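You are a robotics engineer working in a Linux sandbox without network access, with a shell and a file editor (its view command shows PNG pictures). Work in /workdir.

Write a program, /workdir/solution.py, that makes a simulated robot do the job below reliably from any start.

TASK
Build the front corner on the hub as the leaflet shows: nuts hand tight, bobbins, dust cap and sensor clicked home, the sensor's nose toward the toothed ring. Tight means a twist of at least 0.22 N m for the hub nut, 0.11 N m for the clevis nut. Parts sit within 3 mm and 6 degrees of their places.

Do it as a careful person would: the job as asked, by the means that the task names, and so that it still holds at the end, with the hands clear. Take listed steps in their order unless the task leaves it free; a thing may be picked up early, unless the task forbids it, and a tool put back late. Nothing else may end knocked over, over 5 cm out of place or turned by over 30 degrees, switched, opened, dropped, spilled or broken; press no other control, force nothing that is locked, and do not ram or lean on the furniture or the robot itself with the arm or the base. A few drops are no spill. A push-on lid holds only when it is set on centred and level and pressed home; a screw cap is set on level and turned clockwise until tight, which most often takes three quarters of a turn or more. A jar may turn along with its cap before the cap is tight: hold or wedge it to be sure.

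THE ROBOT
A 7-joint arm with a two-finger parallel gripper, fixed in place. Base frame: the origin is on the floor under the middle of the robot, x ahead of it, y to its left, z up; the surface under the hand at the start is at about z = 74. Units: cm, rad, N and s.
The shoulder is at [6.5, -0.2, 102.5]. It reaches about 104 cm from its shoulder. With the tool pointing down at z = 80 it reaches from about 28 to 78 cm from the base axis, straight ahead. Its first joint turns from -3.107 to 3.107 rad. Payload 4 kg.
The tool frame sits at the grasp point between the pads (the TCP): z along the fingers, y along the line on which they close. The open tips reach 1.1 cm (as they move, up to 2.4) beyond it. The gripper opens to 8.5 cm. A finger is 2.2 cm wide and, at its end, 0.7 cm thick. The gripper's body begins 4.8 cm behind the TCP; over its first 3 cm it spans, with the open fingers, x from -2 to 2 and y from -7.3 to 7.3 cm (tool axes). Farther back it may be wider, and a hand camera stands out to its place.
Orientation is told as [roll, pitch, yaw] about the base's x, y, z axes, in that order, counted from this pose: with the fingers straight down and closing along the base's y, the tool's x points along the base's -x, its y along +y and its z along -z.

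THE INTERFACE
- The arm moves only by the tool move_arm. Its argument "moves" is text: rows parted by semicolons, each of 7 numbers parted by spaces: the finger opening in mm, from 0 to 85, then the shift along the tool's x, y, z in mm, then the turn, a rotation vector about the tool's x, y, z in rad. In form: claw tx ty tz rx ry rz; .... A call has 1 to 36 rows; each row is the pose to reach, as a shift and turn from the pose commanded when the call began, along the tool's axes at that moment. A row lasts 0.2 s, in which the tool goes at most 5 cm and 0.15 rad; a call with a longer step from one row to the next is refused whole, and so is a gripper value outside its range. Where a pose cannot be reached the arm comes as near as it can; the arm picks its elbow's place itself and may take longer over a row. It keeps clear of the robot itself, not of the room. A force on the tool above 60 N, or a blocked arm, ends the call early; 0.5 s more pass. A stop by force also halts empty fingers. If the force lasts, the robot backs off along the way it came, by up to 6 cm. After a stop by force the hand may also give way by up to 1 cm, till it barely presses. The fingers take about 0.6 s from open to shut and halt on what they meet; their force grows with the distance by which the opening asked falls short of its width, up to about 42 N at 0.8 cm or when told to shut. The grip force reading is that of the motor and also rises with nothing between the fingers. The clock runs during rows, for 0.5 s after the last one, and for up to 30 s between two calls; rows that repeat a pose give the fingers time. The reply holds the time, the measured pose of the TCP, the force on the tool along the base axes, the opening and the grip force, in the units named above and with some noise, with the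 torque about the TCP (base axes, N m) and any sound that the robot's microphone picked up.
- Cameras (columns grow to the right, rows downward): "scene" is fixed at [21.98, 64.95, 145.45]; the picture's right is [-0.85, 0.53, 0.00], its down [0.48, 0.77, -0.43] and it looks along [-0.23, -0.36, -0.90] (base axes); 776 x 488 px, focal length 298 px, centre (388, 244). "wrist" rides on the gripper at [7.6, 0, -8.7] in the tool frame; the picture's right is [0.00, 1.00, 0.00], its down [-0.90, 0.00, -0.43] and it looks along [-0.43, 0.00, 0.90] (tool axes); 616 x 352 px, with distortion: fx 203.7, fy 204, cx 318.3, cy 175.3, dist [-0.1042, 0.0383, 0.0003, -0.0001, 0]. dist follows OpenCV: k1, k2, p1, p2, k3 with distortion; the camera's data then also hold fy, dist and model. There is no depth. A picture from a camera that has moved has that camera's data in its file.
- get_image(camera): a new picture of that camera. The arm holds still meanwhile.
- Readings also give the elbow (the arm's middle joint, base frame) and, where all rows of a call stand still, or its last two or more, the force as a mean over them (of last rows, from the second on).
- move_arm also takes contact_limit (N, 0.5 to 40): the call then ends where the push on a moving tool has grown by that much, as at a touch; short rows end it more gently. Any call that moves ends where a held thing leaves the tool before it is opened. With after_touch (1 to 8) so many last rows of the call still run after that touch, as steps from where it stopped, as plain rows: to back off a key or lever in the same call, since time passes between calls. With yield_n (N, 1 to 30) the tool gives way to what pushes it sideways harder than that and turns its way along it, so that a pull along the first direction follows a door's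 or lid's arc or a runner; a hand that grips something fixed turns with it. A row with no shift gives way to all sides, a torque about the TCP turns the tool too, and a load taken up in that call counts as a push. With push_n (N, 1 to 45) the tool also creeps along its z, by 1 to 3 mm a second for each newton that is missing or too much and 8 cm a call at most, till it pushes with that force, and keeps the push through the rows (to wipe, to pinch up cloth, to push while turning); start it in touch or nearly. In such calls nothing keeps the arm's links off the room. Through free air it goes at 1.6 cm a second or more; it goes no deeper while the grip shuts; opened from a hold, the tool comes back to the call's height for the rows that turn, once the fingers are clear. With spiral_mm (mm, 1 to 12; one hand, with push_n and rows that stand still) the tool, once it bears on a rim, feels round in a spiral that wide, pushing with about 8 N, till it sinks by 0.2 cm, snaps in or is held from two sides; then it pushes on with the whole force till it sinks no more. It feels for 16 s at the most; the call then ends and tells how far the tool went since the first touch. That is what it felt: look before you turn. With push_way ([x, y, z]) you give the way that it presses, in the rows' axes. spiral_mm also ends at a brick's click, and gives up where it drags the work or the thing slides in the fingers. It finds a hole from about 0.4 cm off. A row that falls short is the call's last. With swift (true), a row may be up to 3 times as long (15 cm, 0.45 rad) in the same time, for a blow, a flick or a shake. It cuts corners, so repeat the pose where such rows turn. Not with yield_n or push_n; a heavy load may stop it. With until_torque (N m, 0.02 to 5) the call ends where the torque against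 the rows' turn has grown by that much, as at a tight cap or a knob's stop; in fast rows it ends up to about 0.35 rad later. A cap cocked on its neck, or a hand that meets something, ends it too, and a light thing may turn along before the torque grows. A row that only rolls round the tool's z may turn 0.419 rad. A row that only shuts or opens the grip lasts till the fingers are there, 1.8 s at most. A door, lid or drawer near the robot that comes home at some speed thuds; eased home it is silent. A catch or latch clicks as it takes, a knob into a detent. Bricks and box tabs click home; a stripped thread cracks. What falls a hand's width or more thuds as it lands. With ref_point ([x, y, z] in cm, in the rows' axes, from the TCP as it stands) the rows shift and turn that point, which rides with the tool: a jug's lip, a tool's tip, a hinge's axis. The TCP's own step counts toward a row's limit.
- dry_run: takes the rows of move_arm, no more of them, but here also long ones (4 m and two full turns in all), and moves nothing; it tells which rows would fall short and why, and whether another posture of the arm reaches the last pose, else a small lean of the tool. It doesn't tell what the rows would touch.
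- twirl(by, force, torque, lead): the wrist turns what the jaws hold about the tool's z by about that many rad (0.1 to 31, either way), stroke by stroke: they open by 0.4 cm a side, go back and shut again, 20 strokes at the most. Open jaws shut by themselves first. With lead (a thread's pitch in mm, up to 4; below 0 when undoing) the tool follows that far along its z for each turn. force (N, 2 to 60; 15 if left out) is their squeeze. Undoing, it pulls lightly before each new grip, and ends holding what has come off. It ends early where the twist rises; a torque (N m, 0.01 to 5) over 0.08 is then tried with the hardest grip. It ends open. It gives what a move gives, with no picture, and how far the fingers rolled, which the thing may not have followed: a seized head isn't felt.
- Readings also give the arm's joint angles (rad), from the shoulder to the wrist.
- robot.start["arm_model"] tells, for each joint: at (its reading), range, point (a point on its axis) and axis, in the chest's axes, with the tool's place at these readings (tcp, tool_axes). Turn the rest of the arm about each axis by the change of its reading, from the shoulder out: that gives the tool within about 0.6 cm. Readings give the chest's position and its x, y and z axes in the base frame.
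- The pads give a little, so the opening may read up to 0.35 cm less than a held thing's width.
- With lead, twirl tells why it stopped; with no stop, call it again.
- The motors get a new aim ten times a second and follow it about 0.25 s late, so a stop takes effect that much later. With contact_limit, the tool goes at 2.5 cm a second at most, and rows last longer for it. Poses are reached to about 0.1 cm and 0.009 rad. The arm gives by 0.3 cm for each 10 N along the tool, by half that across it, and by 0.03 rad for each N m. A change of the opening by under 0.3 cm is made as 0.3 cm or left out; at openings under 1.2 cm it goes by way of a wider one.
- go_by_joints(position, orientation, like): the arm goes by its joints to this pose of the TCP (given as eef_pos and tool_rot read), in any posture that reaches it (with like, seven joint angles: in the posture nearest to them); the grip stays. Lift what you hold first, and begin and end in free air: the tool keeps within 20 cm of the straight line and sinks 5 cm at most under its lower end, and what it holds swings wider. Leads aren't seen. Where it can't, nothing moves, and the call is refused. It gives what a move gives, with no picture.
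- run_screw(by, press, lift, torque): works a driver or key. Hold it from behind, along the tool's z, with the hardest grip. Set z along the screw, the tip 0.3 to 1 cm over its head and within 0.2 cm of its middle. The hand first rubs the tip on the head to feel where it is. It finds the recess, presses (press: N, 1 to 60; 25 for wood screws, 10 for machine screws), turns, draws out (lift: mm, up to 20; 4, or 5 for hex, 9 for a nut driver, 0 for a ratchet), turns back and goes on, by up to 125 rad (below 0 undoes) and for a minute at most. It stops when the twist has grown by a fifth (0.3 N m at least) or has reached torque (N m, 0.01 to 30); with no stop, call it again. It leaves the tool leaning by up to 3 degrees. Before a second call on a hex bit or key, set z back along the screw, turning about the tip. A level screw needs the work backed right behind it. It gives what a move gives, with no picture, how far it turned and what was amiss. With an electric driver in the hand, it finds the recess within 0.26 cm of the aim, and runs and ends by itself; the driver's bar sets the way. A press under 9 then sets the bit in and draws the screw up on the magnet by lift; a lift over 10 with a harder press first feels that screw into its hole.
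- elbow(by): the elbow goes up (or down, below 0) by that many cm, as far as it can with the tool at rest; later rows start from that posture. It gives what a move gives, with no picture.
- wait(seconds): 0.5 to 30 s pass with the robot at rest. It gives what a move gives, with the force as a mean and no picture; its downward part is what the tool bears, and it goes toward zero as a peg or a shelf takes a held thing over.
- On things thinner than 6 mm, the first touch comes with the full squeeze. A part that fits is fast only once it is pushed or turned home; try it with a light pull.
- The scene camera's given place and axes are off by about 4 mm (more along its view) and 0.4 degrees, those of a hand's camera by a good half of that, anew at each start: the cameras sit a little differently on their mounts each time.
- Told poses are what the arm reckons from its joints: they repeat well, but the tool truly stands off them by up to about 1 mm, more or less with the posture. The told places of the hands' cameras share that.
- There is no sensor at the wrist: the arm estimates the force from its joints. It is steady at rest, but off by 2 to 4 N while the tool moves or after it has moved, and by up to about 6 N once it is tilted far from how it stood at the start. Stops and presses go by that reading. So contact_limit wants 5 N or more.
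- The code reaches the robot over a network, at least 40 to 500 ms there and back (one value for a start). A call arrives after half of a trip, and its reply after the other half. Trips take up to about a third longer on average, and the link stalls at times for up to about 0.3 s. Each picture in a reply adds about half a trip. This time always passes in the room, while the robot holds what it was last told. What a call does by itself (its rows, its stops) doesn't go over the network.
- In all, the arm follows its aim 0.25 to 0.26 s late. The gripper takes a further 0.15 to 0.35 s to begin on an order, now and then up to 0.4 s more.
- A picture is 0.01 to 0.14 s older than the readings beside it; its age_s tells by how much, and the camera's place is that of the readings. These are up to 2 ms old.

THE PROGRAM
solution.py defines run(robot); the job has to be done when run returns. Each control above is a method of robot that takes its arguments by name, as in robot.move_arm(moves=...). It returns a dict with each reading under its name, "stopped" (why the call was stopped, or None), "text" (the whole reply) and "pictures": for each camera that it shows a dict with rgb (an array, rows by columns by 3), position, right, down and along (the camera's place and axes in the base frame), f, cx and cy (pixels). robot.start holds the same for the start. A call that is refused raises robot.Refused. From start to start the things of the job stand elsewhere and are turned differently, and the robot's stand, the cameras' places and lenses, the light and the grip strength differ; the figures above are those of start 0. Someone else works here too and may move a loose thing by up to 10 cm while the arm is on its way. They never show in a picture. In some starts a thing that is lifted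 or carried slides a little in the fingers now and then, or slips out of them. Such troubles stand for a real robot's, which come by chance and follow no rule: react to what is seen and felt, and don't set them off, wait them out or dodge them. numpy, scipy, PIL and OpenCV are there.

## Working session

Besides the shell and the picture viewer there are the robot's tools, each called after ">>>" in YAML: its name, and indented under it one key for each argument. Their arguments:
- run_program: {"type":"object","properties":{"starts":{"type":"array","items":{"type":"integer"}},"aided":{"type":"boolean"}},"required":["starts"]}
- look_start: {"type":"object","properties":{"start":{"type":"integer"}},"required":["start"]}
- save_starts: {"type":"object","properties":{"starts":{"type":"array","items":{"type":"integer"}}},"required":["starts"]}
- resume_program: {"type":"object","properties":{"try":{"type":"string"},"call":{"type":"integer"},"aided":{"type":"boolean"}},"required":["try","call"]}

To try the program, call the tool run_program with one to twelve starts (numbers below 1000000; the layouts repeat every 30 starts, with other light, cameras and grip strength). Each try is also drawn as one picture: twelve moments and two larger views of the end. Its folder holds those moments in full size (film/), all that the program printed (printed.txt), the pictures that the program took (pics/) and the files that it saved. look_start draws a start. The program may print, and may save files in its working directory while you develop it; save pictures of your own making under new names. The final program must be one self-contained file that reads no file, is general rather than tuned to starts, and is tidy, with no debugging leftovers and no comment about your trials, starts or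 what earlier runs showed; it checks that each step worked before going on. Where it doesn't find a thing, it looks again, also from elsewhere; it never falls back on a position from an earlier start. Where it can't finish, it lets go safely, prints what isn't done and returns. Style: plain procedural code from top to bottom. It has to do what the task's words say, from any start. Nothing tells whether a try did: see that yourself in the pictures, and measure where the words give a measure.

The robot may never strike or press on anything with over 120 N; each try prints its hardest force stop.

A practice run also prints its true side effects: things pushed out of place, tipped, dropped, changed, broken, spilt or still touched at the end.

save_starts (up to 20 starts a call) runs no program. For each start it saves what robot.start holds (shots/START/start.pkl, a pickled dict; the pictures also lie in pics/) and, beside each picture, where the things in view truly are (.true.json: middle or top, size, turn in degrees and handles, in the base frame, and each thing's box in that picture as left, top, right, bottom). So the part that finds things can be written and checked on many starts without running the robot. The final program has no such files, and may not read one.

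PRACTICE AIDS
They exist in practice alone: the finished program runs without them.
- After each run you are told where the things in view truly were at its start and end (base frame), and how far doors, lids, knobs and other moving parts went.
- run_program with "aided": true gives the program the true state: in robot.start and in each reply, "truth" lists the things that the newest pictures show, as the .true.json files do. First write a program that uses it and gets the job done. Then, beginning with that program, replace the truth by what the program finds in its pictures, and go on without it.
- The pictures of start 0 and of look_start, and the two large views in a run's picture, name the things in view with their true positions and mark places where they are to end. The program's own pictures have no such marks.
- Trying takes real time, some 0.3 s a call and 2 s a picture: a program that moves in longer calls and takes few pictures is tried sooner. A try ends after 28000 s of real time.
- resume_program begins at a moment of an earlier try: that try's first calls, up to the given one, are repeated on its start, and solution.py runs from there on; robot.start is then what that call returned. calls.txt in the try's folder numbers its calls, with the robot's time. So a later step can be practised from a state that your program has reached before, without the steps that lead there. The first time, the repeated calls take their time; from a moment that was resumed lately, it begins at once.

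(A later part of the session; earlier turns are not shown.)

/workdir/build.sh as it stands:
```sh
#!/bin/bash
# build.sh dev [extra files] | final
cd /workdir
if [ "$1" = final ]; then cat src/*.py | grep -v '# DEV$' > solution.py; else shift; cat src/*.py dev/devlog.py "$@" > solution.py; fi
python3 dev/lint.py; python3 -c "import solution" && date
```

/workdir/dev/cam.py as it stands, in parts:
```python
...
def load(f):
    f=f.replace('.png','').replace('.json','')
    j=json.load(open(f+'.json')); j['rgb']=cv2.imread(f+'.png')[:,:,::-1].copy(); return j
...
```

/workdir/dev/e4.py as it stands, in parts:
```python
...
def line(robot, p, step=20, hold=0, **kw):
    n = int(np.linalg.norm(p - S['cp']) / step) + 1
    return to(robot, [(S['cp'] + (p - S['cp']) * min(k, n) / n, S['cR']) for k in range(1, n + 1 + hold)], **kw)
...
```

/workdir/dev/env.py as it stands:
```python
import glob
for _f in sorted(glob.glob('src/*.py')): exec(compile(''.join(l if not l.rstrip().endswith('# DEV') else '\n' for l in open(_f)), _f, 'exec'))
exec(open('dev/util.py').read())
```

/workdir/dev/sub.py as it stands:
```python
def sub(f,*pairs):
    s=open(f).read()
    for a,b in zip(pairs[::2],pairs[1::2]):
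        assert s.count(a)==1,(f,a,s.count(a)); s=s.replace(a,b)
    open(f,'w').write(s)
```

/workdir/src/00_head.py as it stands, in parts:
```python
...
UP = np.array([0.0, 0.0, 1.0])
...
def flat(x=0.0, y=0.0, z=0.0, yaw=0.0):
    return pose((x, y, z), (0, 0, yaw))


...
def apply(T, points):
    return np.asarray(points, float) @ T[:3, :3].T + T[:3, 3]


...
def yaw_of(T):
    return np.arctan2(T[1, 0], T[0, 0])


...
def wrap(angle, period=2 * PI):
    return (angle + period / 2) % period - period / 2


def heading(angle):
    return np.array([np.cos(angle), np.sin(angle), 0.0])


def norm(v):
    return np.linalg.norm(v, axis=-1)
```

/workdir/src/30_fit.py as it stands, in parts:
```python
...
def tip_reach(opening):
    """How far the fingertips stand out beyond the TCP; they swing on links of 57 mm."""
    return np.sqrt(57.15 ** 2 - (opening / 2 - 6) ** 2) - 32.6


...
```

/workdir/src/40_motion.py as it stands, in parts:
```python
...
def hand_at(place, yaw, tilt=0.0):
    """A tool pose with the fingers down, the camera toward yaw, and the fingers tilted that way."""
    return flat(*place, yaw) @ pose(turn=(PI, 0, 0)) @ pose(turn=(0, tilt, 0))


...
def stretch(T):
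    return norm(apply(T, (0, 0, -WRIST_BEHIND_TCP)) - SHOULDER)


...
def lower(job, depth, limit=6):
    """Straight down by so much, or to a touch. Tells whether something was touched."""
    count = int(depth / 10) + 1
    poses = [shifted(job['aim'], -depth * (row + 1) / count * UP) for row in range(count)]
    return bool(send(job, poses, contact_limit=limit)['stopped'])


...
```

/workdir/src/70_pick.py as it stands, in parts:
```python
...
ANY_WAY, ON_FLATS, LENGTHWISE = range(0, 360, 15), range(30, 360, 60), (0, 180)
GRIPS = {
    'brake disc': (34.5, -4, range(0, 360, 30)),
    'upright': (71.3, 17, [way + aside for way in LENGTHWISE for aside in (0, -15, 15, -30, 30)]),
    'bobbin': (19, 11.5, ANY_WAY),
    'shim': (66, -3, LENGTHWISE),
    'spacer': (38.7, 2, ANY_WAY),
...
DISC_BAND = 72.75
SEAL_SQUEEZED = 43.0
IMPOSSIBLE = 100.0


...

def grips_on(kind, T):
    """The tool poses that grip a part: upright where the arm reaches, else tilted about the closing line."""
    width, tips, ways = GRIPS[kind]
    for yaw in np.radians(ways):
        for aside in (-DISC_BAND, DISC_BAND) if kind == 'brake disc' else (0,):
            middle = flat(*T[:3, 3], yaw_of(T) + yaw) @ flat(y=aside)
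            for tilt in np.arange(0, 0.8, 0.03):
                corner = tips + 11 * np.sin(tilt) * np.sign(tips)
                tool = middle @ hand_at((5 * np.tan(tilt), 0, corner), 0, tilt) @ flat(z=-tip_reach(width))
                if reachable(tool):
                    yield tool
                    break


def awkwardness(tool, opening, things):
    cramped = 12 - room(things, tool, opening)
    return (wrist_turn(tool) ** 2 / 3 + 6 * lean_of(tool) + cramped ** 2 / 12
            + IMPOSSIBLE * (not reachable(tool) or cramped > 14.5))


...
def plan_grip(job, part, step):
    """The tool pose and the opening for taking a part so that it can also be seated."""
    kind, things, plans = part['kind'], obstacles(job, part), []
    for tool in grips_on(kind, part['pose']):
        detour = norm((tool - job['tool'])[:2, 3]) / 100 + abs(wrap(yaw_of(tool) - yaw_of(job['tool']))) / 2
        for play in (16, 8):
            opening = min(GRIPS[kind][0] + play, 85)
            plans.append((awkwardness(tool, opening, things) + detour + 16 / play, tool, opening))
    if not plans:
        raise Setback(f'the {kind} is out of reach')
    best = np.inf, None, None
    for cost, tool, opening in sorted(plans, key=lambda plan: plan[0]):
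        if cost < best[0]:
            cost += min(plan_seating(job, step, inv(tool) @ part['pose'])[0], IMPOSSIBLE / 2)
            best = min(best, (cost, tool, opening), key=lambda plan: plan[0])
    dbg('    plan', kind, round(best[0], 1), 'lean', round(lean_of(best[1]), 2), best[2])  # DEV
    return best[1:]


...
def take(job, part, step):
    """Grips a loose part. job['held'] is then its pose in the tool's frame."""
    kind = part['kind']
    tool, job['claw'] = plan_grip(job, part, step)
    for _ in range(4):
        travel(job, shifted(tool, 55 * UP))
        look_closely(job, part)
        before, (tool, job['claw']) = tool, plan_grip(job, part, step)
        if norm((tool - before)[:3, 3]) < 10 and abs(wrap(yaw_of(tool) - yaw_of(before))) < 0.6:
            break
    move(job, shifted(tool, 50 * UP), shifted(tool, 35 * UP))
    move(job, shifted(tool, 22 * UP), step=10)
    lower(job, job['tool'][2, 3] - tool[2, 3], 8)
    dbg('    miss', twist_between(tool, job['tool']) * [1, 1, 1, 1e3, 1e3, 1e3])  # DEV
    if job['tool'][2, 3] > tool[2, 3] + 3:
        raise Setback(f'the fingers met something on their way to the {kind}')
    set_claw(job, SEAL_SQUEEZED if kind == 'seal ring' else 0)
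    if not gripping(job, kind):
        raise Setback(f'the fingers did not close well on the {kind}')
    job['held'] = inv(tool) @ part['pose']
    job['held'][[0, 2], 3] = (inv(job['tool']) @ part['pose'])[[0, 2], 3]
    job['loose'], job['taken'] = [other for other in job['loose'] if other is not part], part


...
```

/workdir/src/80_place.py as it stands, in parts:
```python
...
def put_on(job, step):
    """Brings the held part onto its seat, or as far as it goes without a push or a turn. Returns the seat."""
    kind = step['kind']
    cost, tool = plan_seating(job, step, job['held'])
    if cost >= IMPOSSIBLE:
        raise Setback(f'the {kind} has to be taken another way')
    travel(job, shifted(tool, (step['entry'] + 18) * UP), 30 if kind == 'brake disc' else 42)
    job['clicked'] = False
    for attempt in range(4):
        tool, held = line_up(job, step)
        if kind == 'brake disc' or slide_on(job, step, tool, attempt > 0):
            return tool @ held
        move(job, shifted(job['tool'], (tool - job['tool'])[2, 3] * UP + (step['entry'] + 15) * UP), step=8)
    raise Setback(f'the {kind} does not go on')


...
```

```bash
cd /workdir && tail -12 runs/036_start1/log.txt | cut -c1-250; tail -5 runs/035_start4/log.txt | cut -c1-250; for d in runs/03[1-6]*; do echo -n "$d "; grep -o 'o=34.[0-9] g=[0-9]*' $d/log.txt | sort -t= -k3 -n | tail -1; done
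cat > /tmp/a.py <<'E'
exec(open('dev/env.py').read())
import json,glob
for s in range(30):
    things=sum([json.load(open(f))['things'] for f in glob.glob(f'shots/{s}/pics/*.true.json')],[])
    d=[t for t in things if 'brake disc' in t['name']]
    if not d: print(s,'-'); continue
    T=flat(d[0]['centre'][0]*10,d[0]['centre'][1]*10,756,np.radians(d[0]['yaw']))
    st=lambda a: stretch(hand_at(apply(T,72.75*heading(np.radians(a))+20*UP),0))
    print(s, round(min(st(0),st(180))), round(min(st(a) for a in (60,120,240,300))), end=' | ')
E
python3 /tmp/a.py
```

```text
  #43 t=109 do_step p=-269.6,55.3,52.4 w=-0.15 F=-1.1,-0.1,-5.1 M=0.28,-0.55,-0.05 o=34.4 g=36 q3=0.4 
  #44 picture 16 do_step
  #45 t=111 drive<move p=-269.0,55.0,40.9 w=-0.15 F=-1.1,-0.8,-5.4 M=0.33,-0.57,-0.15 o=34.4 g=36 q3=0.4 
  #46 t=112 set_claw<do_step p=-269.6,54.8,41.4 w=-0.15 F=-1.1,-0.4,0.0 M=0.05,-0.28,-0.07 o=42.0 g=0 q3=0.3 
  #47 t=113 drive<move p=-269.2,54.6,61.9 w=-0.15 F=-1.1,0.9,0.1 M=-0.17,-0.08,-0.17 o=42.0 g=0 q3=0.3 
  #48 t=115 drive<travel p=-269.6,54.7,84.4 w=-0.15 F=-1.0,-0.1,-0.8 M=0.12,-0.18,-0.06 o=42.0 g=0 q3=0.3 
  #49 picture 17 look_closely<do_step
    close brake disc [(0.75, array([-0.4 ,  0.82, -0.57,  0.  , -0.  ,  0.  ]))]
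  #50 t=118 drive<move p=-270.3,55.2,52.6 w=-0.15 F=-0.1,-0.4,0.3 M=-0.06,0.08,0.01 o=42.0 g=0 q3=0.3 
  #51 t=120 drive<move p=-270.7,54.7,40.8 w=-0.14 F=-0.3,-0.8,0.6 M=0.35,0.02,0.05 o=42.0 g=0 q3=0.3 
  #52 t=122 set_claw<do_step p=-270.5,54.8,40.9 w=-0.14 F=-0.6,-0.8,0.7 M=0.41,-0.01,-0.01 o=34.4 g=36 q3=0.3 
  #53 t=124 drive<move p=-270.1,55.5,52.1 w=-0.14 F=-0.8,0.8,-0.1 M=-0.06,-0.16,0.02 o=0.0 g=28 q3=0.3 stopped in row 4: the held thing left the tool; the commanded pose is now the measured one
  #73 t=164 set_claw<do_step p=-114.8,10.8,46.1 w=-0.30 F=0.6,0.7,-6.3 M=-0.19,-0.22,-0.09 o=34.4 g=36 q3=0.4 
  #74 picture 25 do_step
  #75 t=166 set_claw<do_step p=-115.1,10.8,47.5 w=-0.30 F=1.2,-0.4,-3.2 M=-0.09,-0.06,0.03 o=34.4 g=21 q3=0.4 
  #76 picture 26 do_step
  #77 t=168 drive<move p=-115.4,11.5,41.1 w=-0.31 F=0.6,-0.3,1.6 M=-0.21,0.16,0.09 o=30.8 g=0 q3=0.4 stopped in row 3: the held thing left the tool; the commanded pose is now the measured one
runs/031_start0 o=34.5 g=42
runs/032_start0 runs/033_start1 o=34.4 g=36
runs/033_start10 o=34.6 g=32
runs/033_start2 o=34.6 g=41
runs/033_start3 o=34.5 g=29
runs/034_start1 o=34.4 g=36
runs/034_start10 o=34.6 g=32
runs/034_start2 o=34.6 g=41
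runs/034_start4 o=34.4 g=36
runs/035_start1 o=34.9 g=36
runs/035_start3 o=34.5 g=29
runs/035_start4 o=34.4 g=36
runs/036_start1 o=34.4 g=36
runs/036_start3 o=34.5 g=29
0 674 612 | 1 696 640 | 2 721 692 | 3 595 571 | 4 563 516 | 5 661 622 | 6 669 625 | 7 679 678 | 8 728 680 | 9 572 538 | 10 714 687 | 11 720 688 | 12 611 616 | 13 677 640 | 14 588 538 | 15 697 678 | 16 640 616 | 17 565 506 | 18 608 566 | 19 695 658 | 20 601 568 | 21 729 664 | 22 661 610 | 23 603 573 | 24 710 677 | 25 574 545 | 26 627 606 | 27 657 605 | 28 680 626 | 29 748 705 | 
```

```bash
cd /workdir
cat dev/sub.py; python3 - <<'E'
exec(open('dev/sub.py').read())
sub('src/70_pick.py',
"(34.5, -4, range(0, 360, 30))", "(34.5, -4, ON_FLATS)",
'''def grips_on(kind, T):
    """The tool poses that grip a part: upright where the arm reaches, else tilted about the closing line."""
    width, tips, ways = GRIPS[kind]
''','''def grips_on(kind, T, tips):
    """The tool poses that grip a part: upright where the arm reaches, else tilted about the closing line."""
    width, _, ways = GRIPS[kind]
''',
"for tilt in np.arange(0, 0.8, 0.03):", "for tilt in np.arange(0, 0.1 if kind == 'brake disc' else 0.8, 0.03):",
'''    for tool in grips_on(kind, part['pose']):
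        detour = norm((tool - job['tool'])[:2, 3]) / 100 + abs(wrap(yaw_of(tool) - yaw_of(job['tool']))) / 2
        for play in (16, 8):
            opening = min(GRIPS[kind][0] + play, 85)
            plans.append((awkwardness(tool, opening, things) + detour + 16 / play, tool, opening))
''','''    width, deep, _ = GRIPS[kind]
    for tips in {deep, max(deep, SHALLOW)}:
        for tool in grips_on(kind, part['pose'], tips) if part['pose'][2, 3] + tips > job['bench'] - 1 else ():
            cost = norm((tool - job['tool'])[:2, 3]) / 100 + abs(wrap(yaw_of(tool) - yaw_of(job['tool']))) / 2
            for play in (16, 8):
                opening = min(width + play, 85)
                plans.append((awkwardness(tool, opening, things) + cost + 16 / play + 20 * (tips > deep), tool, opening))
''',
"SEAL_SQUEEZED = 43.0\n", "SEAL_SQUEEZED = 43.0\nSHALLOW = 1.0  # where the tips cannot pass a thin part's underside, they go this low and then bear on its support\n",
'''    lower(job, job['tool'][2, 3] - tool[2, 3], 8)
''','''    shallow = GRIPS[kind][1] < 0 < apply(tool, (0, 0, tip_reach(GRIPS[kind][0])))[2] - part['pose'][2, 3]
    lower(job, job['tool'][2, 3] - tool[2, 3] + 3 * shallow, 8)
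''')
sub('src/80_place.py', "30 if kind == 'brake disc' else 42", "24 if kind == 'brake disc' else 42")
E
grep -n "short'\]" src/*.py | cut -c1-150
```

```text
def sub(f,*pairs):
    s=open(f).read()
    for a,b in zip(pairs[::2],pairs[1::2]):
        assert s.count(a)==1,(f,a,s.count(a)); s=s.replace(a,b)
    open(f,'w').write(s)
src/70_pick.py:71:            cost = awkwardness(shifted(tool, (step['short'] + 5) * UP), opening, job['fixtures'])
src/80_place.py:28:        if awkwardness(shifted(tool, (step['short'] + 5) * UP), job['opening'] + 4, job['fixtures']) >= IMPOSSIBLE:
src/80_place.py:46:    enough = max(tool[2, 3] + step['short'], floor)
src/80_place.py:102:    job['held'], left = None, step['short']
```

```bash
cd /workdir && cat /tmp/stop.py && bash build.sh dev /tmp/stop.py && cat dev/t15.py | head -40
```

```text
STOP = 18
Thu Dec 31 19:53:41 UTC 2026
exec(open('dev/env.py').read())
import time
for s in (1,2,3,10):
    S=pickle.load(open(f'runs/033_start{s}/states.pkl','rb'))
    for name in list(S)[:1 if s!=2 else 8]:
        job=pickle.loads(S[name]); M=dict(MODELS,hub=HUB,leaflet=LEAFLET,**{'rest '+k:m for k,m in RESTS.items()})
        for k in ('fixtures','rests'): job[k]=[(M[n],T) for n,T in job[k]]
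        step=STEPS[int(name.split()[0])]; part=find_part(job,step['kind']); t=time.time()
        tool,op=plan_grip(job,part,step); t1=time.time()
        job.update(aim=tool,tool=tool,held=inv(tool)@part['pose'],taken=part,opening=GRIPS[step['kind']][0],claw=0); job['loose']=[p for p in job['loose'] if p is not part]
        c,seat=plan_seating(job,step,job['held']); t2=time.time()
        def drive(job,rows,goal): 
            g=np.array([twist_between(a,b) for a,b in zip([job['aim']]+rows,rows+[goal])])
            print('   ',len(rows),'max',norm(g[:,:3]).max().round(1),norm(g[:,3:]).max().round(3),[int(T[2,3]-job['bench']) for T in rows])
        print(s,name,'lean',round(lean_of(tool),2),'w',round(wrist_turn(tool),2),op,'seat',round(c,1),round(wrist_turn(seat),2))
        travel(job,shifted(seat,(step['entry']+18)*UP),30 if 'disc' in name else 42); print('    t',round(t1-t,2),round(t2-t1,2),round(time.time()-t2,2))
```

>>> run_program:
  starts: [2,29,4,10]

```text
start 2: the program ran to its end; ended at 921 s after 425 calls; force stops 0; side effects: none; picture: runs/037_start2/film.png
truly, at the start (base frame, cm): floating brake disc middle [17.7, 75.2, 75.8], turned -47.0 degrees; seal ring middle [10.1, 54.9, 74.4], turned -45.0 degrees; wheel bearing middle [29.2, 37.8, 74.6], turned -164.0 degrees; bearing spacer middle [19.6, 52.1, 74.7], turned 141.0 degrees; front upright middle [62.7, 38.2, 76.9], turned -13.0 degrees; wheel bearing middle [29.0, 65.4, 74.6], turned -126.0 degrees; toothed speed ring middle [40.0, 30.6, 74.5], turned -38.0 degrees; camber shim middle [61.2, 19.0, 75.3], turned 43.0 degrees; ball joint clevis middle [66.7, 12.5, 74.6], turned -33.0 degrees; drive bobbin middle [-3.1, 66.4, 75.4], turned -27.0 degrees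; drive bobbin middle [0.6, 64.5, 75.4], turned -27.0 degrees; drive bobbin middle [4.3, 62.6, 75.4], turned -27.0 degrees; drive bobbin middle [-1.2, 70.2, 75.4], turned -27.0 degrees; drive bobbin middle [2.5, 68.2, 75.4], turned -27.0 degrees; drive bobbin middle [6.3, 66.3, 75.4], turned -27.0 degrees; hub nut middle [45.8, 22.4, 74.6], turned -46.0 degrees
truly, at the end (base frame, cm): floating brake disc middle [37.5, 51.7, 78.4], turned 15.0 degrees; front upright middle [38.4, 50.8, 83.2], turned -46.0 degrees; wheel bearing middle [37.5, 51.6, 83.5], turned -139.0 degrees; toothed speed ring middle [37.5, 51.6, 84.7], turned -32.0 degrees; camber shim middle [31.9, 57.3, 83.8], turned 136.0 degrees; ball joint clevis middle [30.8, 58.6, 84.6], turned -46.0 degrees; drive bobbin middle [36.0, 57.0, 78.7], turned -26.0 degrees; drive bobbin middle [41.4, 55.6, 78.7], turned -87.0 degrees; drive bobbin middle [32.1, 53.1, 78.7], turned -12.0 degrees; drive bobbin middle [33.5, 47.7, 78.7], turned -12.0 degrees; drive bobbin middle [17.0, 61.0, 74.9], turned -59.0 degrees; drive bobbin middle [42.9, 50.2, 78.7], turned -58.0 degrees; hub nut middle [37.5, 51.6, 85.9], turned -61.0 degrees; dust cap middle [37.5, 51.6, 87.2], turned -69.0 degrees; speed sensor middle [40.5, 48.7, 84.3], turned -44.0 degrees; clevis nut middle [49.4, 13.5, 74.5], turned -45.0 degrees
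Setback: the bobbin slipped out of the fingers.
Setback: the bobbin is not where it was seen.
Setback: the bobbin is not where it was seen.
Setback: the bobbin is not where it was seen.
Not fitted: clevis nut, clevis nut

start 29: the program ran to its end; ended at 836 s after 363 calls; force stops 0; side effects: none; picture: runs/037_start29/film.png
truly, at the start (base frame, cm): floating brake disc middle [71.2, 41.9, 75.8], turned -84.0 degrees; seal ring middle [58.6, 27.0, 74.4], turned 72.0 degrees; wheel bearing middle [70.6, 26.1, 74.6], turned -56.0 degrees; bearing spacer middle [54.5, 5.0, 74.7], turned 121.0 degrees; front upright middle [79.6, -16.8, 76.9], turned 80.0 degrees; wheel bearing middle [83.1, 29.9, 74.6], turned -172.0 degrees; toothed speed ring middle [50.5, -4.1, 74.5], turned -109.0 degrees; camber shim middle [68.9, -31.1, 75.3], turned -16.0 degrees; ball joint clevis middle [53.3, -21.3, 74.6], turned -22.0 degrees; drive bobbin middle [51.6, 46.2, 75.4], turned -104.0 degrees; drive bobbin middle [50.6, 42.1, 75.4], turned -104.0 degrees; drive bobbin middle [49.6, 38.0, 75.4], turned -104.0 degrees; drive bobbin middle [55.7, 45.2, 75.4], turned -104.0 degrees; drive bobbin middle [54.7, 41.1, 75.4], turned -104.0 degrees; drive bobbin middle [53.7, 37.0, 75.4], turned -104.0 degrees; hub nut middle [54.0, -11.4, 74.6], turned -94.0 degrees
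truly, at the end (base frame, cm): floating brake disc middle [68.0, 10.0, 78.4], turned -30.0 degrees; wheel bearing middle [68.0, 10.0, 83.5], turned -102.0 degrees; front upright middle [68.0, 8.7, 83.2], turned -90.0 degrees; toothed speed ring middle [68.0, 10.0, 84.7], turned -108.0 degrees; camber shim middle [68.1, 17.9, 83.8], turned 90.0 degrees; ball joint clevis middle [68.1, 19.5, 84.6], turned -90.0 degrees; drive bobbin middle [62.4, 10.0, 78.7], turned -119.0 degrees; drive bobbin middle [70.8, 14.8, 78.7], turned -119.0 degrees; drive bobbin middle [65.2, 5.2, 78.7], turned -104.0 degrees; drive bobbin middle [65.2, 14.8, 78.7], turned -133.0 degrees; drive bobbin middle [70.8, 5.2, 78.7], turned -150.0 degrees; drive bobbin middle [73.6, 10.0, 78.7], turned -88.0 degrees; hub nut middle [68.0, 10.0, 85.9], turned -90.0 degrees; dust cap middle [68.0, 10.0, 87.2], turned -2.0 degrees; speed sensor middle [68.0, 5.8, 84.3], turned -90.0 degrees; clevis nut middle [63.7, -32.8, 74.5], turned -111.0 degrees
Setback: the brake disc slipped out of the fingers.
Not fitted: clevis nut, clevis nut

start 4: the program ran to its end; ended at 840 s after 336 calls; force stops 0; side effects: none; picture: runs/037_start4/film.png
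truly, at the start (base frame, cm): floating brake disc middle [32.8, 51.9, 75.8], turned -50.0 degrees; seal ring middle [22.9, 40.9, 74.4], turned -22.0 degrees; wheel bearing middle [29.8, 31.0, 74.6], turned -2.0 degrees; bearing spacer middle [36.7, 21.4, 74.7], turned 86.0 degrees; front upright middle [73.6, 26.3, 76.9], turned 129.0 degrees; wheel bearing middle [53.8, 50.6, 74.6], turned 137.0 degrees; toothed speed ring middle [43.3, 15.5, 74.5], turned -44.0 degrees; camber shim middle [67.2, 9.0, 75.3], turned 31.0 degrees; ball joint clevis middle [55.7, 3.1, 74.6], turned -45.0 degrees; drive bobbin middle [6.1, 58.6, 75.4], turned -72.0 degrees; drive bobbin middle [7.5, 54.6, 75.4], turned -72.0 degrees; drive bobbin middle [8.8, 50.6, 75.4], turned -72.0 degrees; drive bobbin middle [10.1, 59.9, 75.4], turned -72.0 degrees; drive bobbin middle [11.4, 55.9, 75.4], turned -72.0 degrees; drive bobbin middle [12.8, 51.9, 75.4], turned -72.0 degrees; hub nut middle [57.9, 15.3, 74.6], turned -57.0 degrees
truly, at the end (base frame, cm): floating brake disc middle [44.5, 37.5, 78.4], turned -45.0 degrees; wheel bearing middle [44.5, 37.5, 83.5], turned -49.0 degrees; front upright middle [45.5, 36.6, 83.1], turned -46.0 degrees; toothed speed ring middle [44.6, 37.5, 84.7], turned -47.0 degrees; camber shim middle [39.0, 43.2, 83.8], turned 135.0 degrees; ball joint clevis middle [37.9, 44.5, 84.6], turned -46.0 degrees; drive bobbin middle [46.0, 32.1, 78.7], turned -57.0 degrees; drive bobbin middle [50.0, 36.0, 78.7], turned -117.0 degrees; drive bobbin middle [40.6, 33.5, 78.7], turned -102.0 degrees; drive bobbin middle [48.5, 41.4, 78.7], turned -72.0 degrees; drive bobbin middle [39.1, 38.9, 78.7], turned -117.0 degrees; drive bobbin middle [43.1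, 42.9, 78.7], turned -57.0 degrees; hub nut middle [44.5, 37.5, 85.9], turned -45.0 degrees; dust cap middle [44.5, 37.5, 87.2], turned 27.0 degrees; speed sensor middle [47.5, 34.5, 84.3], turned -46.0 degrees; clevis nut middle [68.4, -0.1, 74.5], turned -147.0 degrees
Not fitted: clevis nut, clevis nut

start 10: the program ran to its end; ended at 536 s after 240 calls; force stops 0; side effects: none; picture: runs/037_start10/film.png
truly, at the start (base frame, cm): floating brake disc middle [26.3, 72.8, 75.8], turned -55.0 degrees; seal ring middle [21.6, 53.2, 74.4], turned -80.0 degrees; wheel bearing middle [37.4, 60.4, 74.6], turned -110.0 degrees; bearing spacer middle [52.5, 20.6, 74.7], turned -16.0 degrees; front upright middle [75.6, 37.7, 76.9], turned 127.0 degrees; wheel bearing middle [48.3, 69.2, 74.6], turned 115.0 degrees; toothed speed ring middle [46.3, 29.2, 74.5], turned -72.0 degrees; camber shim middle [71.5, 13.7, 75.3], turned 43.0 degrees; ball joint clevis middle [59.6, 14.9, 74.6], turned 108.0 degrees; drive bobbin middle [6.7, 64.1, 75.4], turned -41.0 degrees; drive bobbin middle [9.9, 61.3, 75.4], turned -41.0 degrees; drive bobbin middle [13.0, 58.5, 75.4], turned -41.0 degrees; drive bobbin middle [9.5, 67.2, 75.4], turned -41.0 degrees; drive bobbin middle [12.7, 64.4, 75.4], turned -41.0 degrees; drive bobbin middle [15.8, 61.7, 75.4], turned -41.0 degrees; hub nut middle [65.5, 24.9, 74.6], turned -14.0 degrees
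truly, at the end (base frame, cm): floating brake disc middle [48.1, 48.1, 78.4], turned 15.0 degrees; seal ring middle [48.0, 48.1, 79.8], turned -111.0 degrees; wheel bearing middle [37.4, 60.4, 74.6], turned -110.0 degrees; bearing spacer middle [48.1, 48.1, 82.2], turned -16.0 degrees; front upright middle [33.8, 41.2, 76.9], turned 135.0 degrees; wheel bearing middle [48.1, 48.1, 80.8], turned 102.0 degrees; toothed speed ring middle [46.3, 29.2, 74.5], turned -72.0 degrees; camber shim middle [71.5, 13.7, 75.3], turned 43.0 degrees; ball joint clevis middle [59.6, 14.9, 74.6], turned 108.0 degrees; drive bobbin middle [46.6, 53.5, 78.7], turned -41.0 degrees; drive bobbin middle [52.0, 52.1, 78.7], turned -101.0 degrees; drive bobbin middle [49.5, 42.7, 78.7], turned -42.0 degrees; drive bobbin middle [42.7, 49.5, 78.7], turned -71.0 degrees; drive bobbin middle [53.5, 46.6, 78.7], turned -109.0 degrees; drive bobbin middle [44.1, 44.1, 78.7], turned -11.0 degrees; hub nut middle [65.5, 24.9, 74.6], turned -14.0 degrees
Setback: the upright has to be taken another way.
Setback: the upright is not where it was seen.
Setback: the upright is not where it was seen.
Stopped: the upright could not be fitted.
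Not fitted: upright, bearing, toothed ring, hub nut, dust cap, sensor, shim, clevis, clevis nut, clevis nut
```

```bash
cd /workdir && ./R 037; grep -B3 'left the tool' runs/037_*/log.txt | cut -c10-200
```

```text
##### runs/037_start10
0 brake disc: h h h =0.99(1.4 0.3 0.4) yaw0.002 
1 bobbin: H0.93[-0.5 1.4 -5 -1] (0.91 0.4) L0.3 T1.5 snap T0.4 =0.88(-0.2 -0.0 0.1) 
2 bobbin: H0.96[-0.7 1.8 -2 0] (0.96 0.4) snap L-0.6 T0.7 T0.7 =1.0(-0.3 -0.1 0.2) 
3 bobbin: h L0.3 T1.6 snap T0.5 =0.98(-0.3 -0.1 0.2) 
4 bobbin: H0.93[-0.7 1.7 4 -0] (0.93 0.3) L0.7 T2.0 snap T0.7 =1.0(0.0 -0.0 -0.0) 
5 bobbin: h L0.2 T1.7 snap T0.4 =0.99(-0.2 -0.0 0.0) 
6 bobbin: H0.95[-0.5 1.5 4 -0] (0.95 0.4) h L0.8 snap T1.3 T1.3 =0.97(-0.6 0.3 1.4) 
7 seal ring: h L-4.5 =0.98(-0.6 -0.8 -1.7) 
8 bearing: h L-2.7 =1.0(-0.2 -0.3 -3.2) 
9 spacer: h L-0.0 =0.85(-0.0 0.5 0.2) 
10 upright: c0.52 #213 SETBACK the upright has to be taken another way h c0.34 #221 SETBACK the upright is not where it was seen c0.36 #238 SETBACK the upright is not where it was seen
238 207 real 484
##### runs/037_start2
0 brake disc: h h =1.0(0.2 0.4 0.1) yaw0.009 
1 bobbin: #46 SETBACK the bobbin slipped out of the fingers H0.91[-0.9 1.4 -4 -1] (0.92 -0.0) h L0.6 T1.5 snap T0.2 =0.89(-0.1 0.1 1.4) 
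2 bobbin: h L0.3 T1.6 snap T0.0 =1.0(-0.1 0.1 0.4) 
3 bobbin: h L1.0 T1.4 snap T0.3 =0.97(-0.3 0.1 0.5) 
4 bobbin: H0.94[-0.8 1.2 -8 1] (0.95 0.0) L0.8 T1.8 snap T0.4 =0.98(-0.7 -0.4 2.0) 
5 bobbin: H0.91[-0.8 2.5 -7 -0] (0.96 0.8) L2.1 L1.9 H0.85[-0.3 2.4 18 -2] (0.88 1.0) H0.96[0.4 1.9 38 7] (0.99 1.1) L2.0 L1.7 L2.0 L2.0 L1.8 h H0.99[-0.4 1.9 -2 -0] (1.0 0.8) L1.5 L1.5 L2.0 L1.9 L1.6 H0.92[1.3 0.4 28 -14] (0.89 1.1) H0.99[0.2 1.6 23 4] (1.0 0.9) L1.5 L1.3 T1.3 snap T0.2 =0.93(-0.1 -0.1 1.2) 
6 bobbin: c0.33 #200 SETBACK the bobbin is not where it was seen c0.36 #217 SETBACK the bobbin is not where it was seen c0.27 #234 SETBACK the bobbin is not where it was seen #234 NOTE skipped 
7 seal ring: h L-3.7 =0.99(-0.2 -0.8 -1.1) 
8 bearing: h L-1.7 =1.0(-0.0 -0.0 -0.6) 
9 spacer: h L0.3 =0.91(-0.2 0.5 1.7) lean0.033 
10 upright: h L10.4 L-0.3 =0.99(-0.4 0.6 -0.5) 
11 bearing: h L-0.3 =1.0(-0.3 0.1 4.5) lean0.042 
12 toothed ring: h L3.2 L3.1 H0.93[-0.6 -0.3 -61 9] (0.93 -0.2) H0.94[-0.8 -0.0 -68 8] (0.93 -0.2) L3.9 L3.8 L0.0 =0.93(0.0 -0.1 -0.3) 
13 hub nut: h L-0.5 L3.8 L1.3 L0.33 =0.96(0.1 -0.1 -0.1) 
14 dust cap: h L3.6 L-0.3 T1.3 snap T-0.4 =1.0(0.0 -0.1 -1.3) 
15 sensor: h L-0.5 T1.2 snap T-0.2 =0.94(0.2 0.2 0.4) yaw0.03 
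16 shim: h L-1.8 =0.88(0.5 -0.8 -0.7) 
17 clevis: H0.81[0.0 -0.4 -5 7] (0.81 -0.3) L-1.7 =0.88(0.5 0.7 -0.5) 
18 clevis nut:
425 424 real 1203
##### runs/037_start29
0 brake disc: #30 SETBACK the brake disc slipped out of the fingers h h =0.99(1.0 0.4 -0.2) yaw0.007 
1 bobbin: h L0.6 T1.5 snap T0.3 =0.95(-0.1 0.2 0.9) 
2 bobbin: H0.94[-0.8 1.4 2 -0] (0.94 0.0) L0.9 T1.8 snap T0.4 =0.99(-0.5 -0.0 1.1) 
3 bobbin: h L0.9 T1.7 snap T0.1 =0.97(-0.2 0.0 0.8) 
4 bobbin: h L0.7 T1.7 snap T0.3 =1.0(-0.2 0.1 0.2) 
5 bobbin: h L0.2 snap T0.2 T0.2 =0.89(0.2 -0.2 2.0) 
6 bobbin: h L0.4 T1.7 snap T0.4 =0.98(-0.5 0.1 1.2) 
7 seal ring: h L-4.1 =1.0(-0.4 -1.0 -2.1) 
8 bearing: h h L-3.8 =1.0(0.4 -0.7 -3.8) 
9 spacer: h L-3.2 =0.83(-0.3 -0.2 0.4) lean0.029 
10 upright: c0.59 H0.96[-1.3 -0.4 -40 14] (0.96 -1.3) H0.96[-1.3 -0.4 -40 15] (0.96 -1.3) L0.1 =0.98(-0.0 0.7 0.1) 
11 bearing: h L-0.6 =1.0(-0.1 -0.3 -0.1) 
12 toothed ring: c0.57 h L-0.2 =0.87(0.2 0.1 -0.7) 
13 hub nut: h L-0.6 L3.8 L1.3 L0.29 =0.96(-0.1 0.4 0.4) 
14 dust cap: h L-0.9 T1.0 snap T-0.6 =0.98(-0.1 -0.3 -1.6) 
15 sensor: h h h L0.0 T0.9 snap T-0.2 =0.98(-0.1 -0.6 -0.1) yaw-0.023 
16 shim: h L-2.2 =0.95(0.9 -0.5 -0.5) 
17 clevis: h L-1.6 =0.98(0.8 -0.2 -1.1) 
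18 clevis nut:
363 362 real 996
##### runs/037_start4
0 brake disc: c0.57 h h =0.99(-0.9 0.3 0.1) yaw0.006 
1 bobbin: h snap L-0.4 T0.3 T0.3 =0.89(0.1 -0.1 1.4) 
2 bobbin: h L1.1 T1.6 snap T0.2 =0.97(-0.7 0.0 1.3) 
3 bobbin: h L0.7 T1.5 snap T0.0 =0.92(-0.1 -0.3 2.0) 
4 bobbin: h L0.7 T1.4 snap T-0.0 =1.0(-0.6 0.4 1.0) 
5 bobbin: h L0.9 T1.3 snap T-0.1 =0.9(0.2 -0.5 2.7) #135 DOUBT 
6 bobbin: h L0.7 T1.5 snap T0.3 =0.98(-0.3 0.3 1.6) 
7 seal ring: h L-4.1 =1.0(0.2 -0.2 -1.3) 
8 bearing: h L-1.7 =1.0(0.2 0.0 -0.4) 
9 spacer: h L0.3 =0.88(-0.2 0.9 2.2) lean0.028 
10 upright: h L-0.1 =0.99(-0.1 0.7 -0.4) 
11 bearing: h L-0.6 =1.0(0.0 -0.1 -0.0) 
12 toothed ring: h L0.1 =0.79(-0.4 -0.2 -1.3) 
13 hub nut: h L-0.1 L3.8 L1.3 L0.37 =0.88(0.0 0.0 0.5) 
14 dust cap: h L-0.4 T1.0 snap T-0.5 =0.96(0.1 0.1 -0.3) 
15 sensor: h L0.3 T1.1 snap T-0.0 =0.96(0.4 0.1 -0.8) yaw0.002 
16 shim: h L-1.9 =0.9(-0.1 -0.7 -0.2) 
17 clevis: h L-0.9 =0.91(-0.1 0.7 -0.3) 
18 clevis nut:
336 335 real 944
start2/log.txt-  #44 t=105 lower<take p=-365.2,-128.5,40.7 w=0.21 F=-0.1,-0.6,1.2 M=0.06,-0.01,0.11 o=35.0 g=0 q3=0.3 
start2/log.txt-    miss [ 0.15  0.93 -0.23 -3.09 -1.4   0.16]
start2/log.txt-  #45 t=107 set_claw<take p=-364.9,-128.5,40.9 w=0.21 F=-0.4,-0.6,-0.3 M=-0.04,-0.09,-0.03 o=18.6 g=41 q3=0.3 
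start2/log.txt:  #46 t=110 drive<travel p=-143.4,-44.3,99.3 w=-0.14 F=0.2,0.1,-0.7 M=-0.05,0.08,-0.10 o=0.0 g=32 q3=0.4 stopped in row 13: the held thing left the tool; the commanded pose is 

start29/log.txt-  #28 t=88 lower<take p=-346.9,-34.9,37.7 w=0.50 F=1.6,0.6,-0.3 M=-0.10,0.30,0.07 o=50.1 g=0 q3=-0.1 
start29/log.txt-    miss [-0.25 -0.37 -3.23 -1.65 -0.93  4.21]
start29/log.txt-  #29 t=90 set_claw<take p=-348.2,-35.0,39.9 w=0.49 F=1.0,-1.6,1.8 M=0.15,0.51,0.04 o=34.4 g=38 q3=-0.1 
start29/log.txt:  #30 t=91 drive<travel p=-347.5,-34.2,79.4 w=0.49 F=-1.0,-0.3,-0.3 M=0.10,-0.05,-0.03 o=0.0 g=31 q3=-0.1 stopped in row 6: the held thing left the tool; the commanded pose is
```

```bash
cd /workdir
for s in 29 2 10; do sed -n '/== 0 /,/== 1 /p' runs/037_start$s/log.txt | grep 'plan\|lower<take\|set_claw<take' | cut -c1-150; done; sed -n '/== 10 /,$p' runs/037_start10/log.txt | grep -v 'picture\|drive<move' | cut -c1-200 | head -32;  sed -n '/== 5 /,/== 6 /p' runs/037_start2/log.txt | grep -v 'picture' | cut -c1-200 | sed -n 8,24p
```

```text
    plan brake disc 31.2 lean 0.09 50.5
    plan brake disc 29.5 lean 0.09 50.5
  #28 t=88 lower<take p=-346.9,-34.9,37.7 w=0.50 F=1.6,0.6,-0.3 M=-0.10,0.30,0.07 o=50.1 g=0 q3=-0.1 
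  #29 t=90 set_claw<take p=-348.2,-35.0,39.9 w=0.49 F=1.0,-1.6,1.8 M=0.15,0.51,0.04 o=34.4 g=38 q3=-0.1 
    plan brake disc 15.2 lean 0.09 50.5
    plan brake disc 14.9 lean 0.09 50.5
  #50 t=153 lower<take p=-231.9,33.6,33.1 w=-0.50 F=2.0,0.6,-0.3 M=-0.01,0.44,0.22 o=50.7 g=0 q3=0.3 
  #51 t=155 set_claw<take p=-232.0,33.9,33.1 w=-0.50 F=1.9,-0.5,-1.5 M=-0.11,0.37,0.22 o=34.4 g=38 q3=0.3 
    plan brake disc 21.2 lean 0.03 42.5
    plan brake disc 20.7 lean 0.03 42.5
  #28 t=79 lower<take p=-233.9,23.8,34.7 w=-0.59 F=-0.4,0.7,0.4 M=-0.19,-0.05,0.07 o=42.9 g=0 q3=0.4 
  #29 t=80 set_claw<take p=-233.7,23.9,35.0 w=-0.59 F=0.7,-0.8,-0.1 M=-0.00,0.25,0.10 o=34.6 g=40 q3=0.4 
    plan brake disc 15.8 lean 0.0 42.5
    plan brake disc 15.3 lean 0.0 42.5
  #28 t=90 lower<take p=-256.9,8.0,35.2 w=-0.61 F=-2.6,1.9,-1.3 M=-0.32,-0.29,0.10 o=42.6 g=0 q3=0.4 
  #29 t=92 set_claw<take p=-256.8,8.1,35.4 w=-0.61 F=-2.2,2.9,0.5 M=-0.47,-0.45,0.11 o=34.6 g=32 q3=0.4 
== 10 upright: resume at call 207 real 484
    plan upright 57.6 lean 0.45 85
  #208 t=445 drive<travel p=276.9,116.8,90.9 w=-0.89 F=-2.8,0.7,-0.7 M=-0.06,-0.37,-0.05 o=84.7 g=0 q3=0.7 
    close upright [(0.52, array([ 0.82, -0.1 , -0.09, -0.  , -0.  , -0.  ])), (0.03, array([  85.46, -130.81,    0.18,    0.  ,   -0.  ,    2.99]))]
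    plan upright 54.0 lean 0.45 85
  #212 t=452 lower<take p=276.8,118.6,36.1 w=-0.89 F=-3.1,1.3,-1.3 M=-0.11,-0.42,-0.18 o=84.7 g=0 q3=0.7 
    miss [ 0.3   0.22 -0.1  -1.74 -2.43  2.43]
  #213 t=454 set_claw<take p=276.4,118.6,36.0 w=-0.89 F=-3.5,1.4,-0.1 M=-0.41,-0.17,-0.17 o=71.1 g=32 q3=0.7 
SETBACK the upright has to be taken another way
  #215 t=460 drive<travel p=-45.2,-151.3,81.2 w=-1.23 F=-3.1,2.0,-3.5 M=-0.36,-0.25,-0.08 o=71.1 g=32 q3=0.8 
    held upright 0.96 [-0.61 -0.08 -0.4   3.06 -2.37 -0.24] [-12.06  -0.08  34.3 ]
      closely 0.96 [-0.63 -0.04 -0.25  1.94 -1.24 -0.67]
    miss [-0.16 -0.09 -0.59  1.53  3.39  3.16]
  #218 t=465 lower<lay_down p=-43.4,-151.9,35.5 w=-1.22 F=-1.3,-0.1,-2.5 M=-0.02,-0.23,0.01 o=71.1 g=32 q3=0.8 stopped in row 3: touch
  #219 t=467 set_claw<let_go p=-43.9,-152.3,36.1 w=-1.22 F=-1.3,2.0,-0.7 M=-0.23,-0.25,-0.14 o=79.0 g=0 q3=0.8 
    plan upright 2.9 lean 0.0 85
  #221 t=472 drive<travel p=-40.3,-149.5,88.3 w=-1.22 F=-1.3,3.7,-2.5 M=-0.54,-0.25,0.03 o=85.1 g=0 q3=0.5 
    close upright [(0.34, array([ 0.33,  0.25, -0.58,  0.  ,  0.  ,  0.  ]))]
SETBACK the upright is not where it was seen
  #224 t=475 set_claw<regroup p=-40.3,-149.5,88.4 w=-1.22 F=-1.3,3.7,-2.5 M=-0.54,-0.26,0.01 o=85.1 g=0 q3=0.5 
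  #226 t=481 drive<travel p=-209.9,-172.0,193.3 w=-0.50 F=0.4,2.3,0.2 M=-0.31,0.18,0.11 o=85.1 g=0 q3=0.3 
brake disc []
upright [(0.38, -39, -149), (0.35, -40, -149), (0.06, -182, 208), (0.05, 650, 90), (0.05, 241, 245), (0.04, 245, 207), (0.04, 644, -108), (0.04, 490, -232)]
bobbin []
shim [(0.98, 408, -77), (0.96, 408, -77), (0.63, 408, -77)]
spacer []
hub nut [(0.83, 287, -40), (0.82, 287, -40)]
dust cap [(0.87, 220, -69), (0.82, 220, -69), (0.74, 220, -69)]
clevis [(0.85, 302, -145), (0.84, 302, -145), (0.19, 666, -46), (0.16, 665, -127), (0.14, 671, 48), (0.14, 667, 114), (0.12, 667, 193), (0.1, 108, -143)]
seal ring []
toothed ring [(0.75, 121, -145), (0.1, -157, 18), (0.02, 666, 44)]
bearing [(0.72, -161, 11), (0.43, -162, 11)]
  #149 t=294 lower<take p=-390.8,-182.7,41.0 w=-0.40 F=1.3,0.1,0.2 M=-0.00,0.20,0.01 o=35.3 g=0 q3=0.2 
    miss [-0.01 -1.22  0.24 -5.15  4.43  1.64]
  #150 t=296 set_claw<take p=-391.7,-182.0,41.0 w=-0.40 F=0.6,0.5,0.6 M=-0.08,0.14,-0.02 o=18.6 g=40 q3=0.2 
  #151 t=300 drive<travel p=-48.2,26.7,101.8 w=0.22 F=0.4,-0.2,-1.4 M=-0.13,-0.05,0.02 o=18.2 g=41 q3=0.2 
    held bobbin 0.91 [-0.81 -0.08  2.54 -0.46 -7.04 -0.33] [-0.44 -0.08 38.73]
      closely 0.96 [ 0.85 -0.2   0.28  0.16  0.18 -0.34]
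    base 0.98 [-0.   -0.19  0.14  0.22]
    off [-0.41  0.24 15.2   4.1   0.56 -4.91]
  #153 t=302 drive<move p=-48.2,26.9,86.7 w=0.23 F=0.9,-0.8,0.6 M=0.14,0.17,0.20 o=18.2 g=41 q3=0.2 
    miss [-0.38  0.04  0.09 -4.07  4.81  4.07]
  #154 t=303 lower<slide_on p=-48.5,27.6,77.2 w=0.23 F=-0.1,0.6,0.4 M=-0.08,0.05,0.13 o=18.2 g=41 q3=0.2 stopped in row 2: touch
    left 2.1
  #155 t=304 lower<slide_on p=-48.5,27.8,77.0 w=0.23 F=1.3,0.0,8.0 M=-0.21,0.13,0.12 o=18.2 g=40 q3=0.2 
    left 1.9
  #156 t=306 drive<move p=-48.1,27.7,98.6 w=0.23 F=1.1,-0.7,-1.0 M=0.01,0.28,-0.10 o=18.2 g=41 q3=0.2 
    held bobbin 0.85 [-0.29 -0.15  2.38  1.19 18.02 -2.25] [ 0.08 -0.15 38.57]
      closely 0.88 [ 1.04 -0.16  0.21  0.07  3.28 -2.33]
```

```bash
cd /workdir && ./R 033 | cut -c1-260 | grep 'SETB\|####'; grep -n 'picture' runs/037_start2/log.txt | sed -n '14,24p;45,52p' | cut -c1-70; cat dev/m.py
```

```text
##### runs/033_start1
0 brake disc: #31 SETBACK the arm was stopped on its way h h =0.97(0.4 -0.1 0.4) yaw0.0 
4 bobbin: H0.88[-0.7 1.8 24 204] H0.46[-2.6 -1.1 506 246] #157 SETBACK the bobbin is not in the fingers as it was h H0.86[-0.9 1.3 21 6] ([-0.32 -0.3) H0.4[-3.1 -1.3 481 65] #178 SETBACK the bobbin is not in the fingers as it was h #183 SETBACK the arm was sto
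##### runs/033_start10
0 brake disc: #31 SETBACK the arm was stopped on its way c0.5 #54 SETBACK the arm was stopped on its way c0.11 #70 SETBACK the brake disc is not where it was seen c0.11 #87 SETBACK the brake disc is not where it was seen
##### runs/033_start2
0 brake disc: #31 SETBACK the arm was stopped on its way h h =0.98(0.4 -0.5 -0.1) yaw0.001 
7 seal ring: h h L37.2 L35.5 H0.96[-2.5 1.2 -143 4] h L37.1 L36.8 #230 SETBACK the arm was stopped on its way H0.13[3.6 -0.2 308 120] #232 SETBACK the seal ring is not in the fingers as it was H0.11[-4.8 -5.5 -399 165] #235 SETBACK the seal ring is not in the 
##### runs/033_start3
3 bobbin: thud #116 SETBACK the arm was stopped on its way H0.98[-1.0 1.5 3 1] h H0.82[-1.4 0.9 -46 -3] ([ 0.0) L-1.4 T2.1 snap T0.8 =1.0(-0.7 0.1 -1.2) 
4 bobbin: H0.94[-1.1 1.6 12 2] H0.4[2.3 0.2 622 99] #170 SETBACK the bobbin is not in the fingers as it was h h H0.4[-1.2 0.1 -95 1] #190 SETBACK the bobbin is not in the fingers as it was h H0.94[-0.9 2.1 1 0] H0.41[-4.1 -0.5 477 100] #211 SETBACK the bobbin 
65:  #35 picture 13 line_up<put_on
73:  #39 picture 14 inspect<fit_part
78:  #41 picture 15 look_closely<take
88:  #47 picture 16 do_step
92:  #51 picture 17 survey<find_part
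94:  #53 picture 18 survey<find_part
96:  #55 picture 19 survey<find_part
98:  #57 picture 20 survey<find_part
100:  #59 picture 21 survey<find_part
102:  #61 picture 22 survey<find_part
118:  #63 picture 23 look_closely<take
377:  #199 picture 44 inspect<fit_part
382:  #201 picture 45 look_closely<take
385:  #202 picture 46 do_step
389:  #206 picture 47 survey<find_part
391:  #208 picture 48 survey<find_part
393:  #210 picture 49 survey<find_part
395:  #212 picture 50 survey<find_part
397:  #214 picture 51 survey<find_part
# python dev/m.py cols scale run:idx[:x0,y0,x1,y1] ... : pictures of several runs
exec(open('dev/env.py').read())
C={}; ims=[]; sc=float(sys.argv[2])
for a in sys.argv[3:]:
    r,i,*b=a.split(':'); C[r]=C.get(r) or pickle.load(open(rundir(r)+'/views.pkl','rb')); v=C[r][int(i)]
    im=cv2.imdecode(v['image'],-1)[:,:,::-1]; k=sc
    if b: x0,y0,x1,y1=map(int,b[0].split(',')); im=im[y0:y1,x0:x1]; k=min(616*sc/(x1-x0),352*sc/(y1-y0))
    im=cv2.resize(im,None,fx=k,fy=k,interpolation=cv2.INTER_CUBIC).copy()
    cv2.putText(im,f"{r} {i} {v['tag']}",(4,14),0,0.45,(0,255,255),1,cv2.LINE_AA); ims.append(im)
sheet(ims,int(sys.argv[1]))
```

```bash
cd /workdir && python3 dev/m.py 2 1.2 037_start2:45 037_start2:47 037_start2:52 037_start2:52:200,60,400,180
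```

```text
(no output)
```

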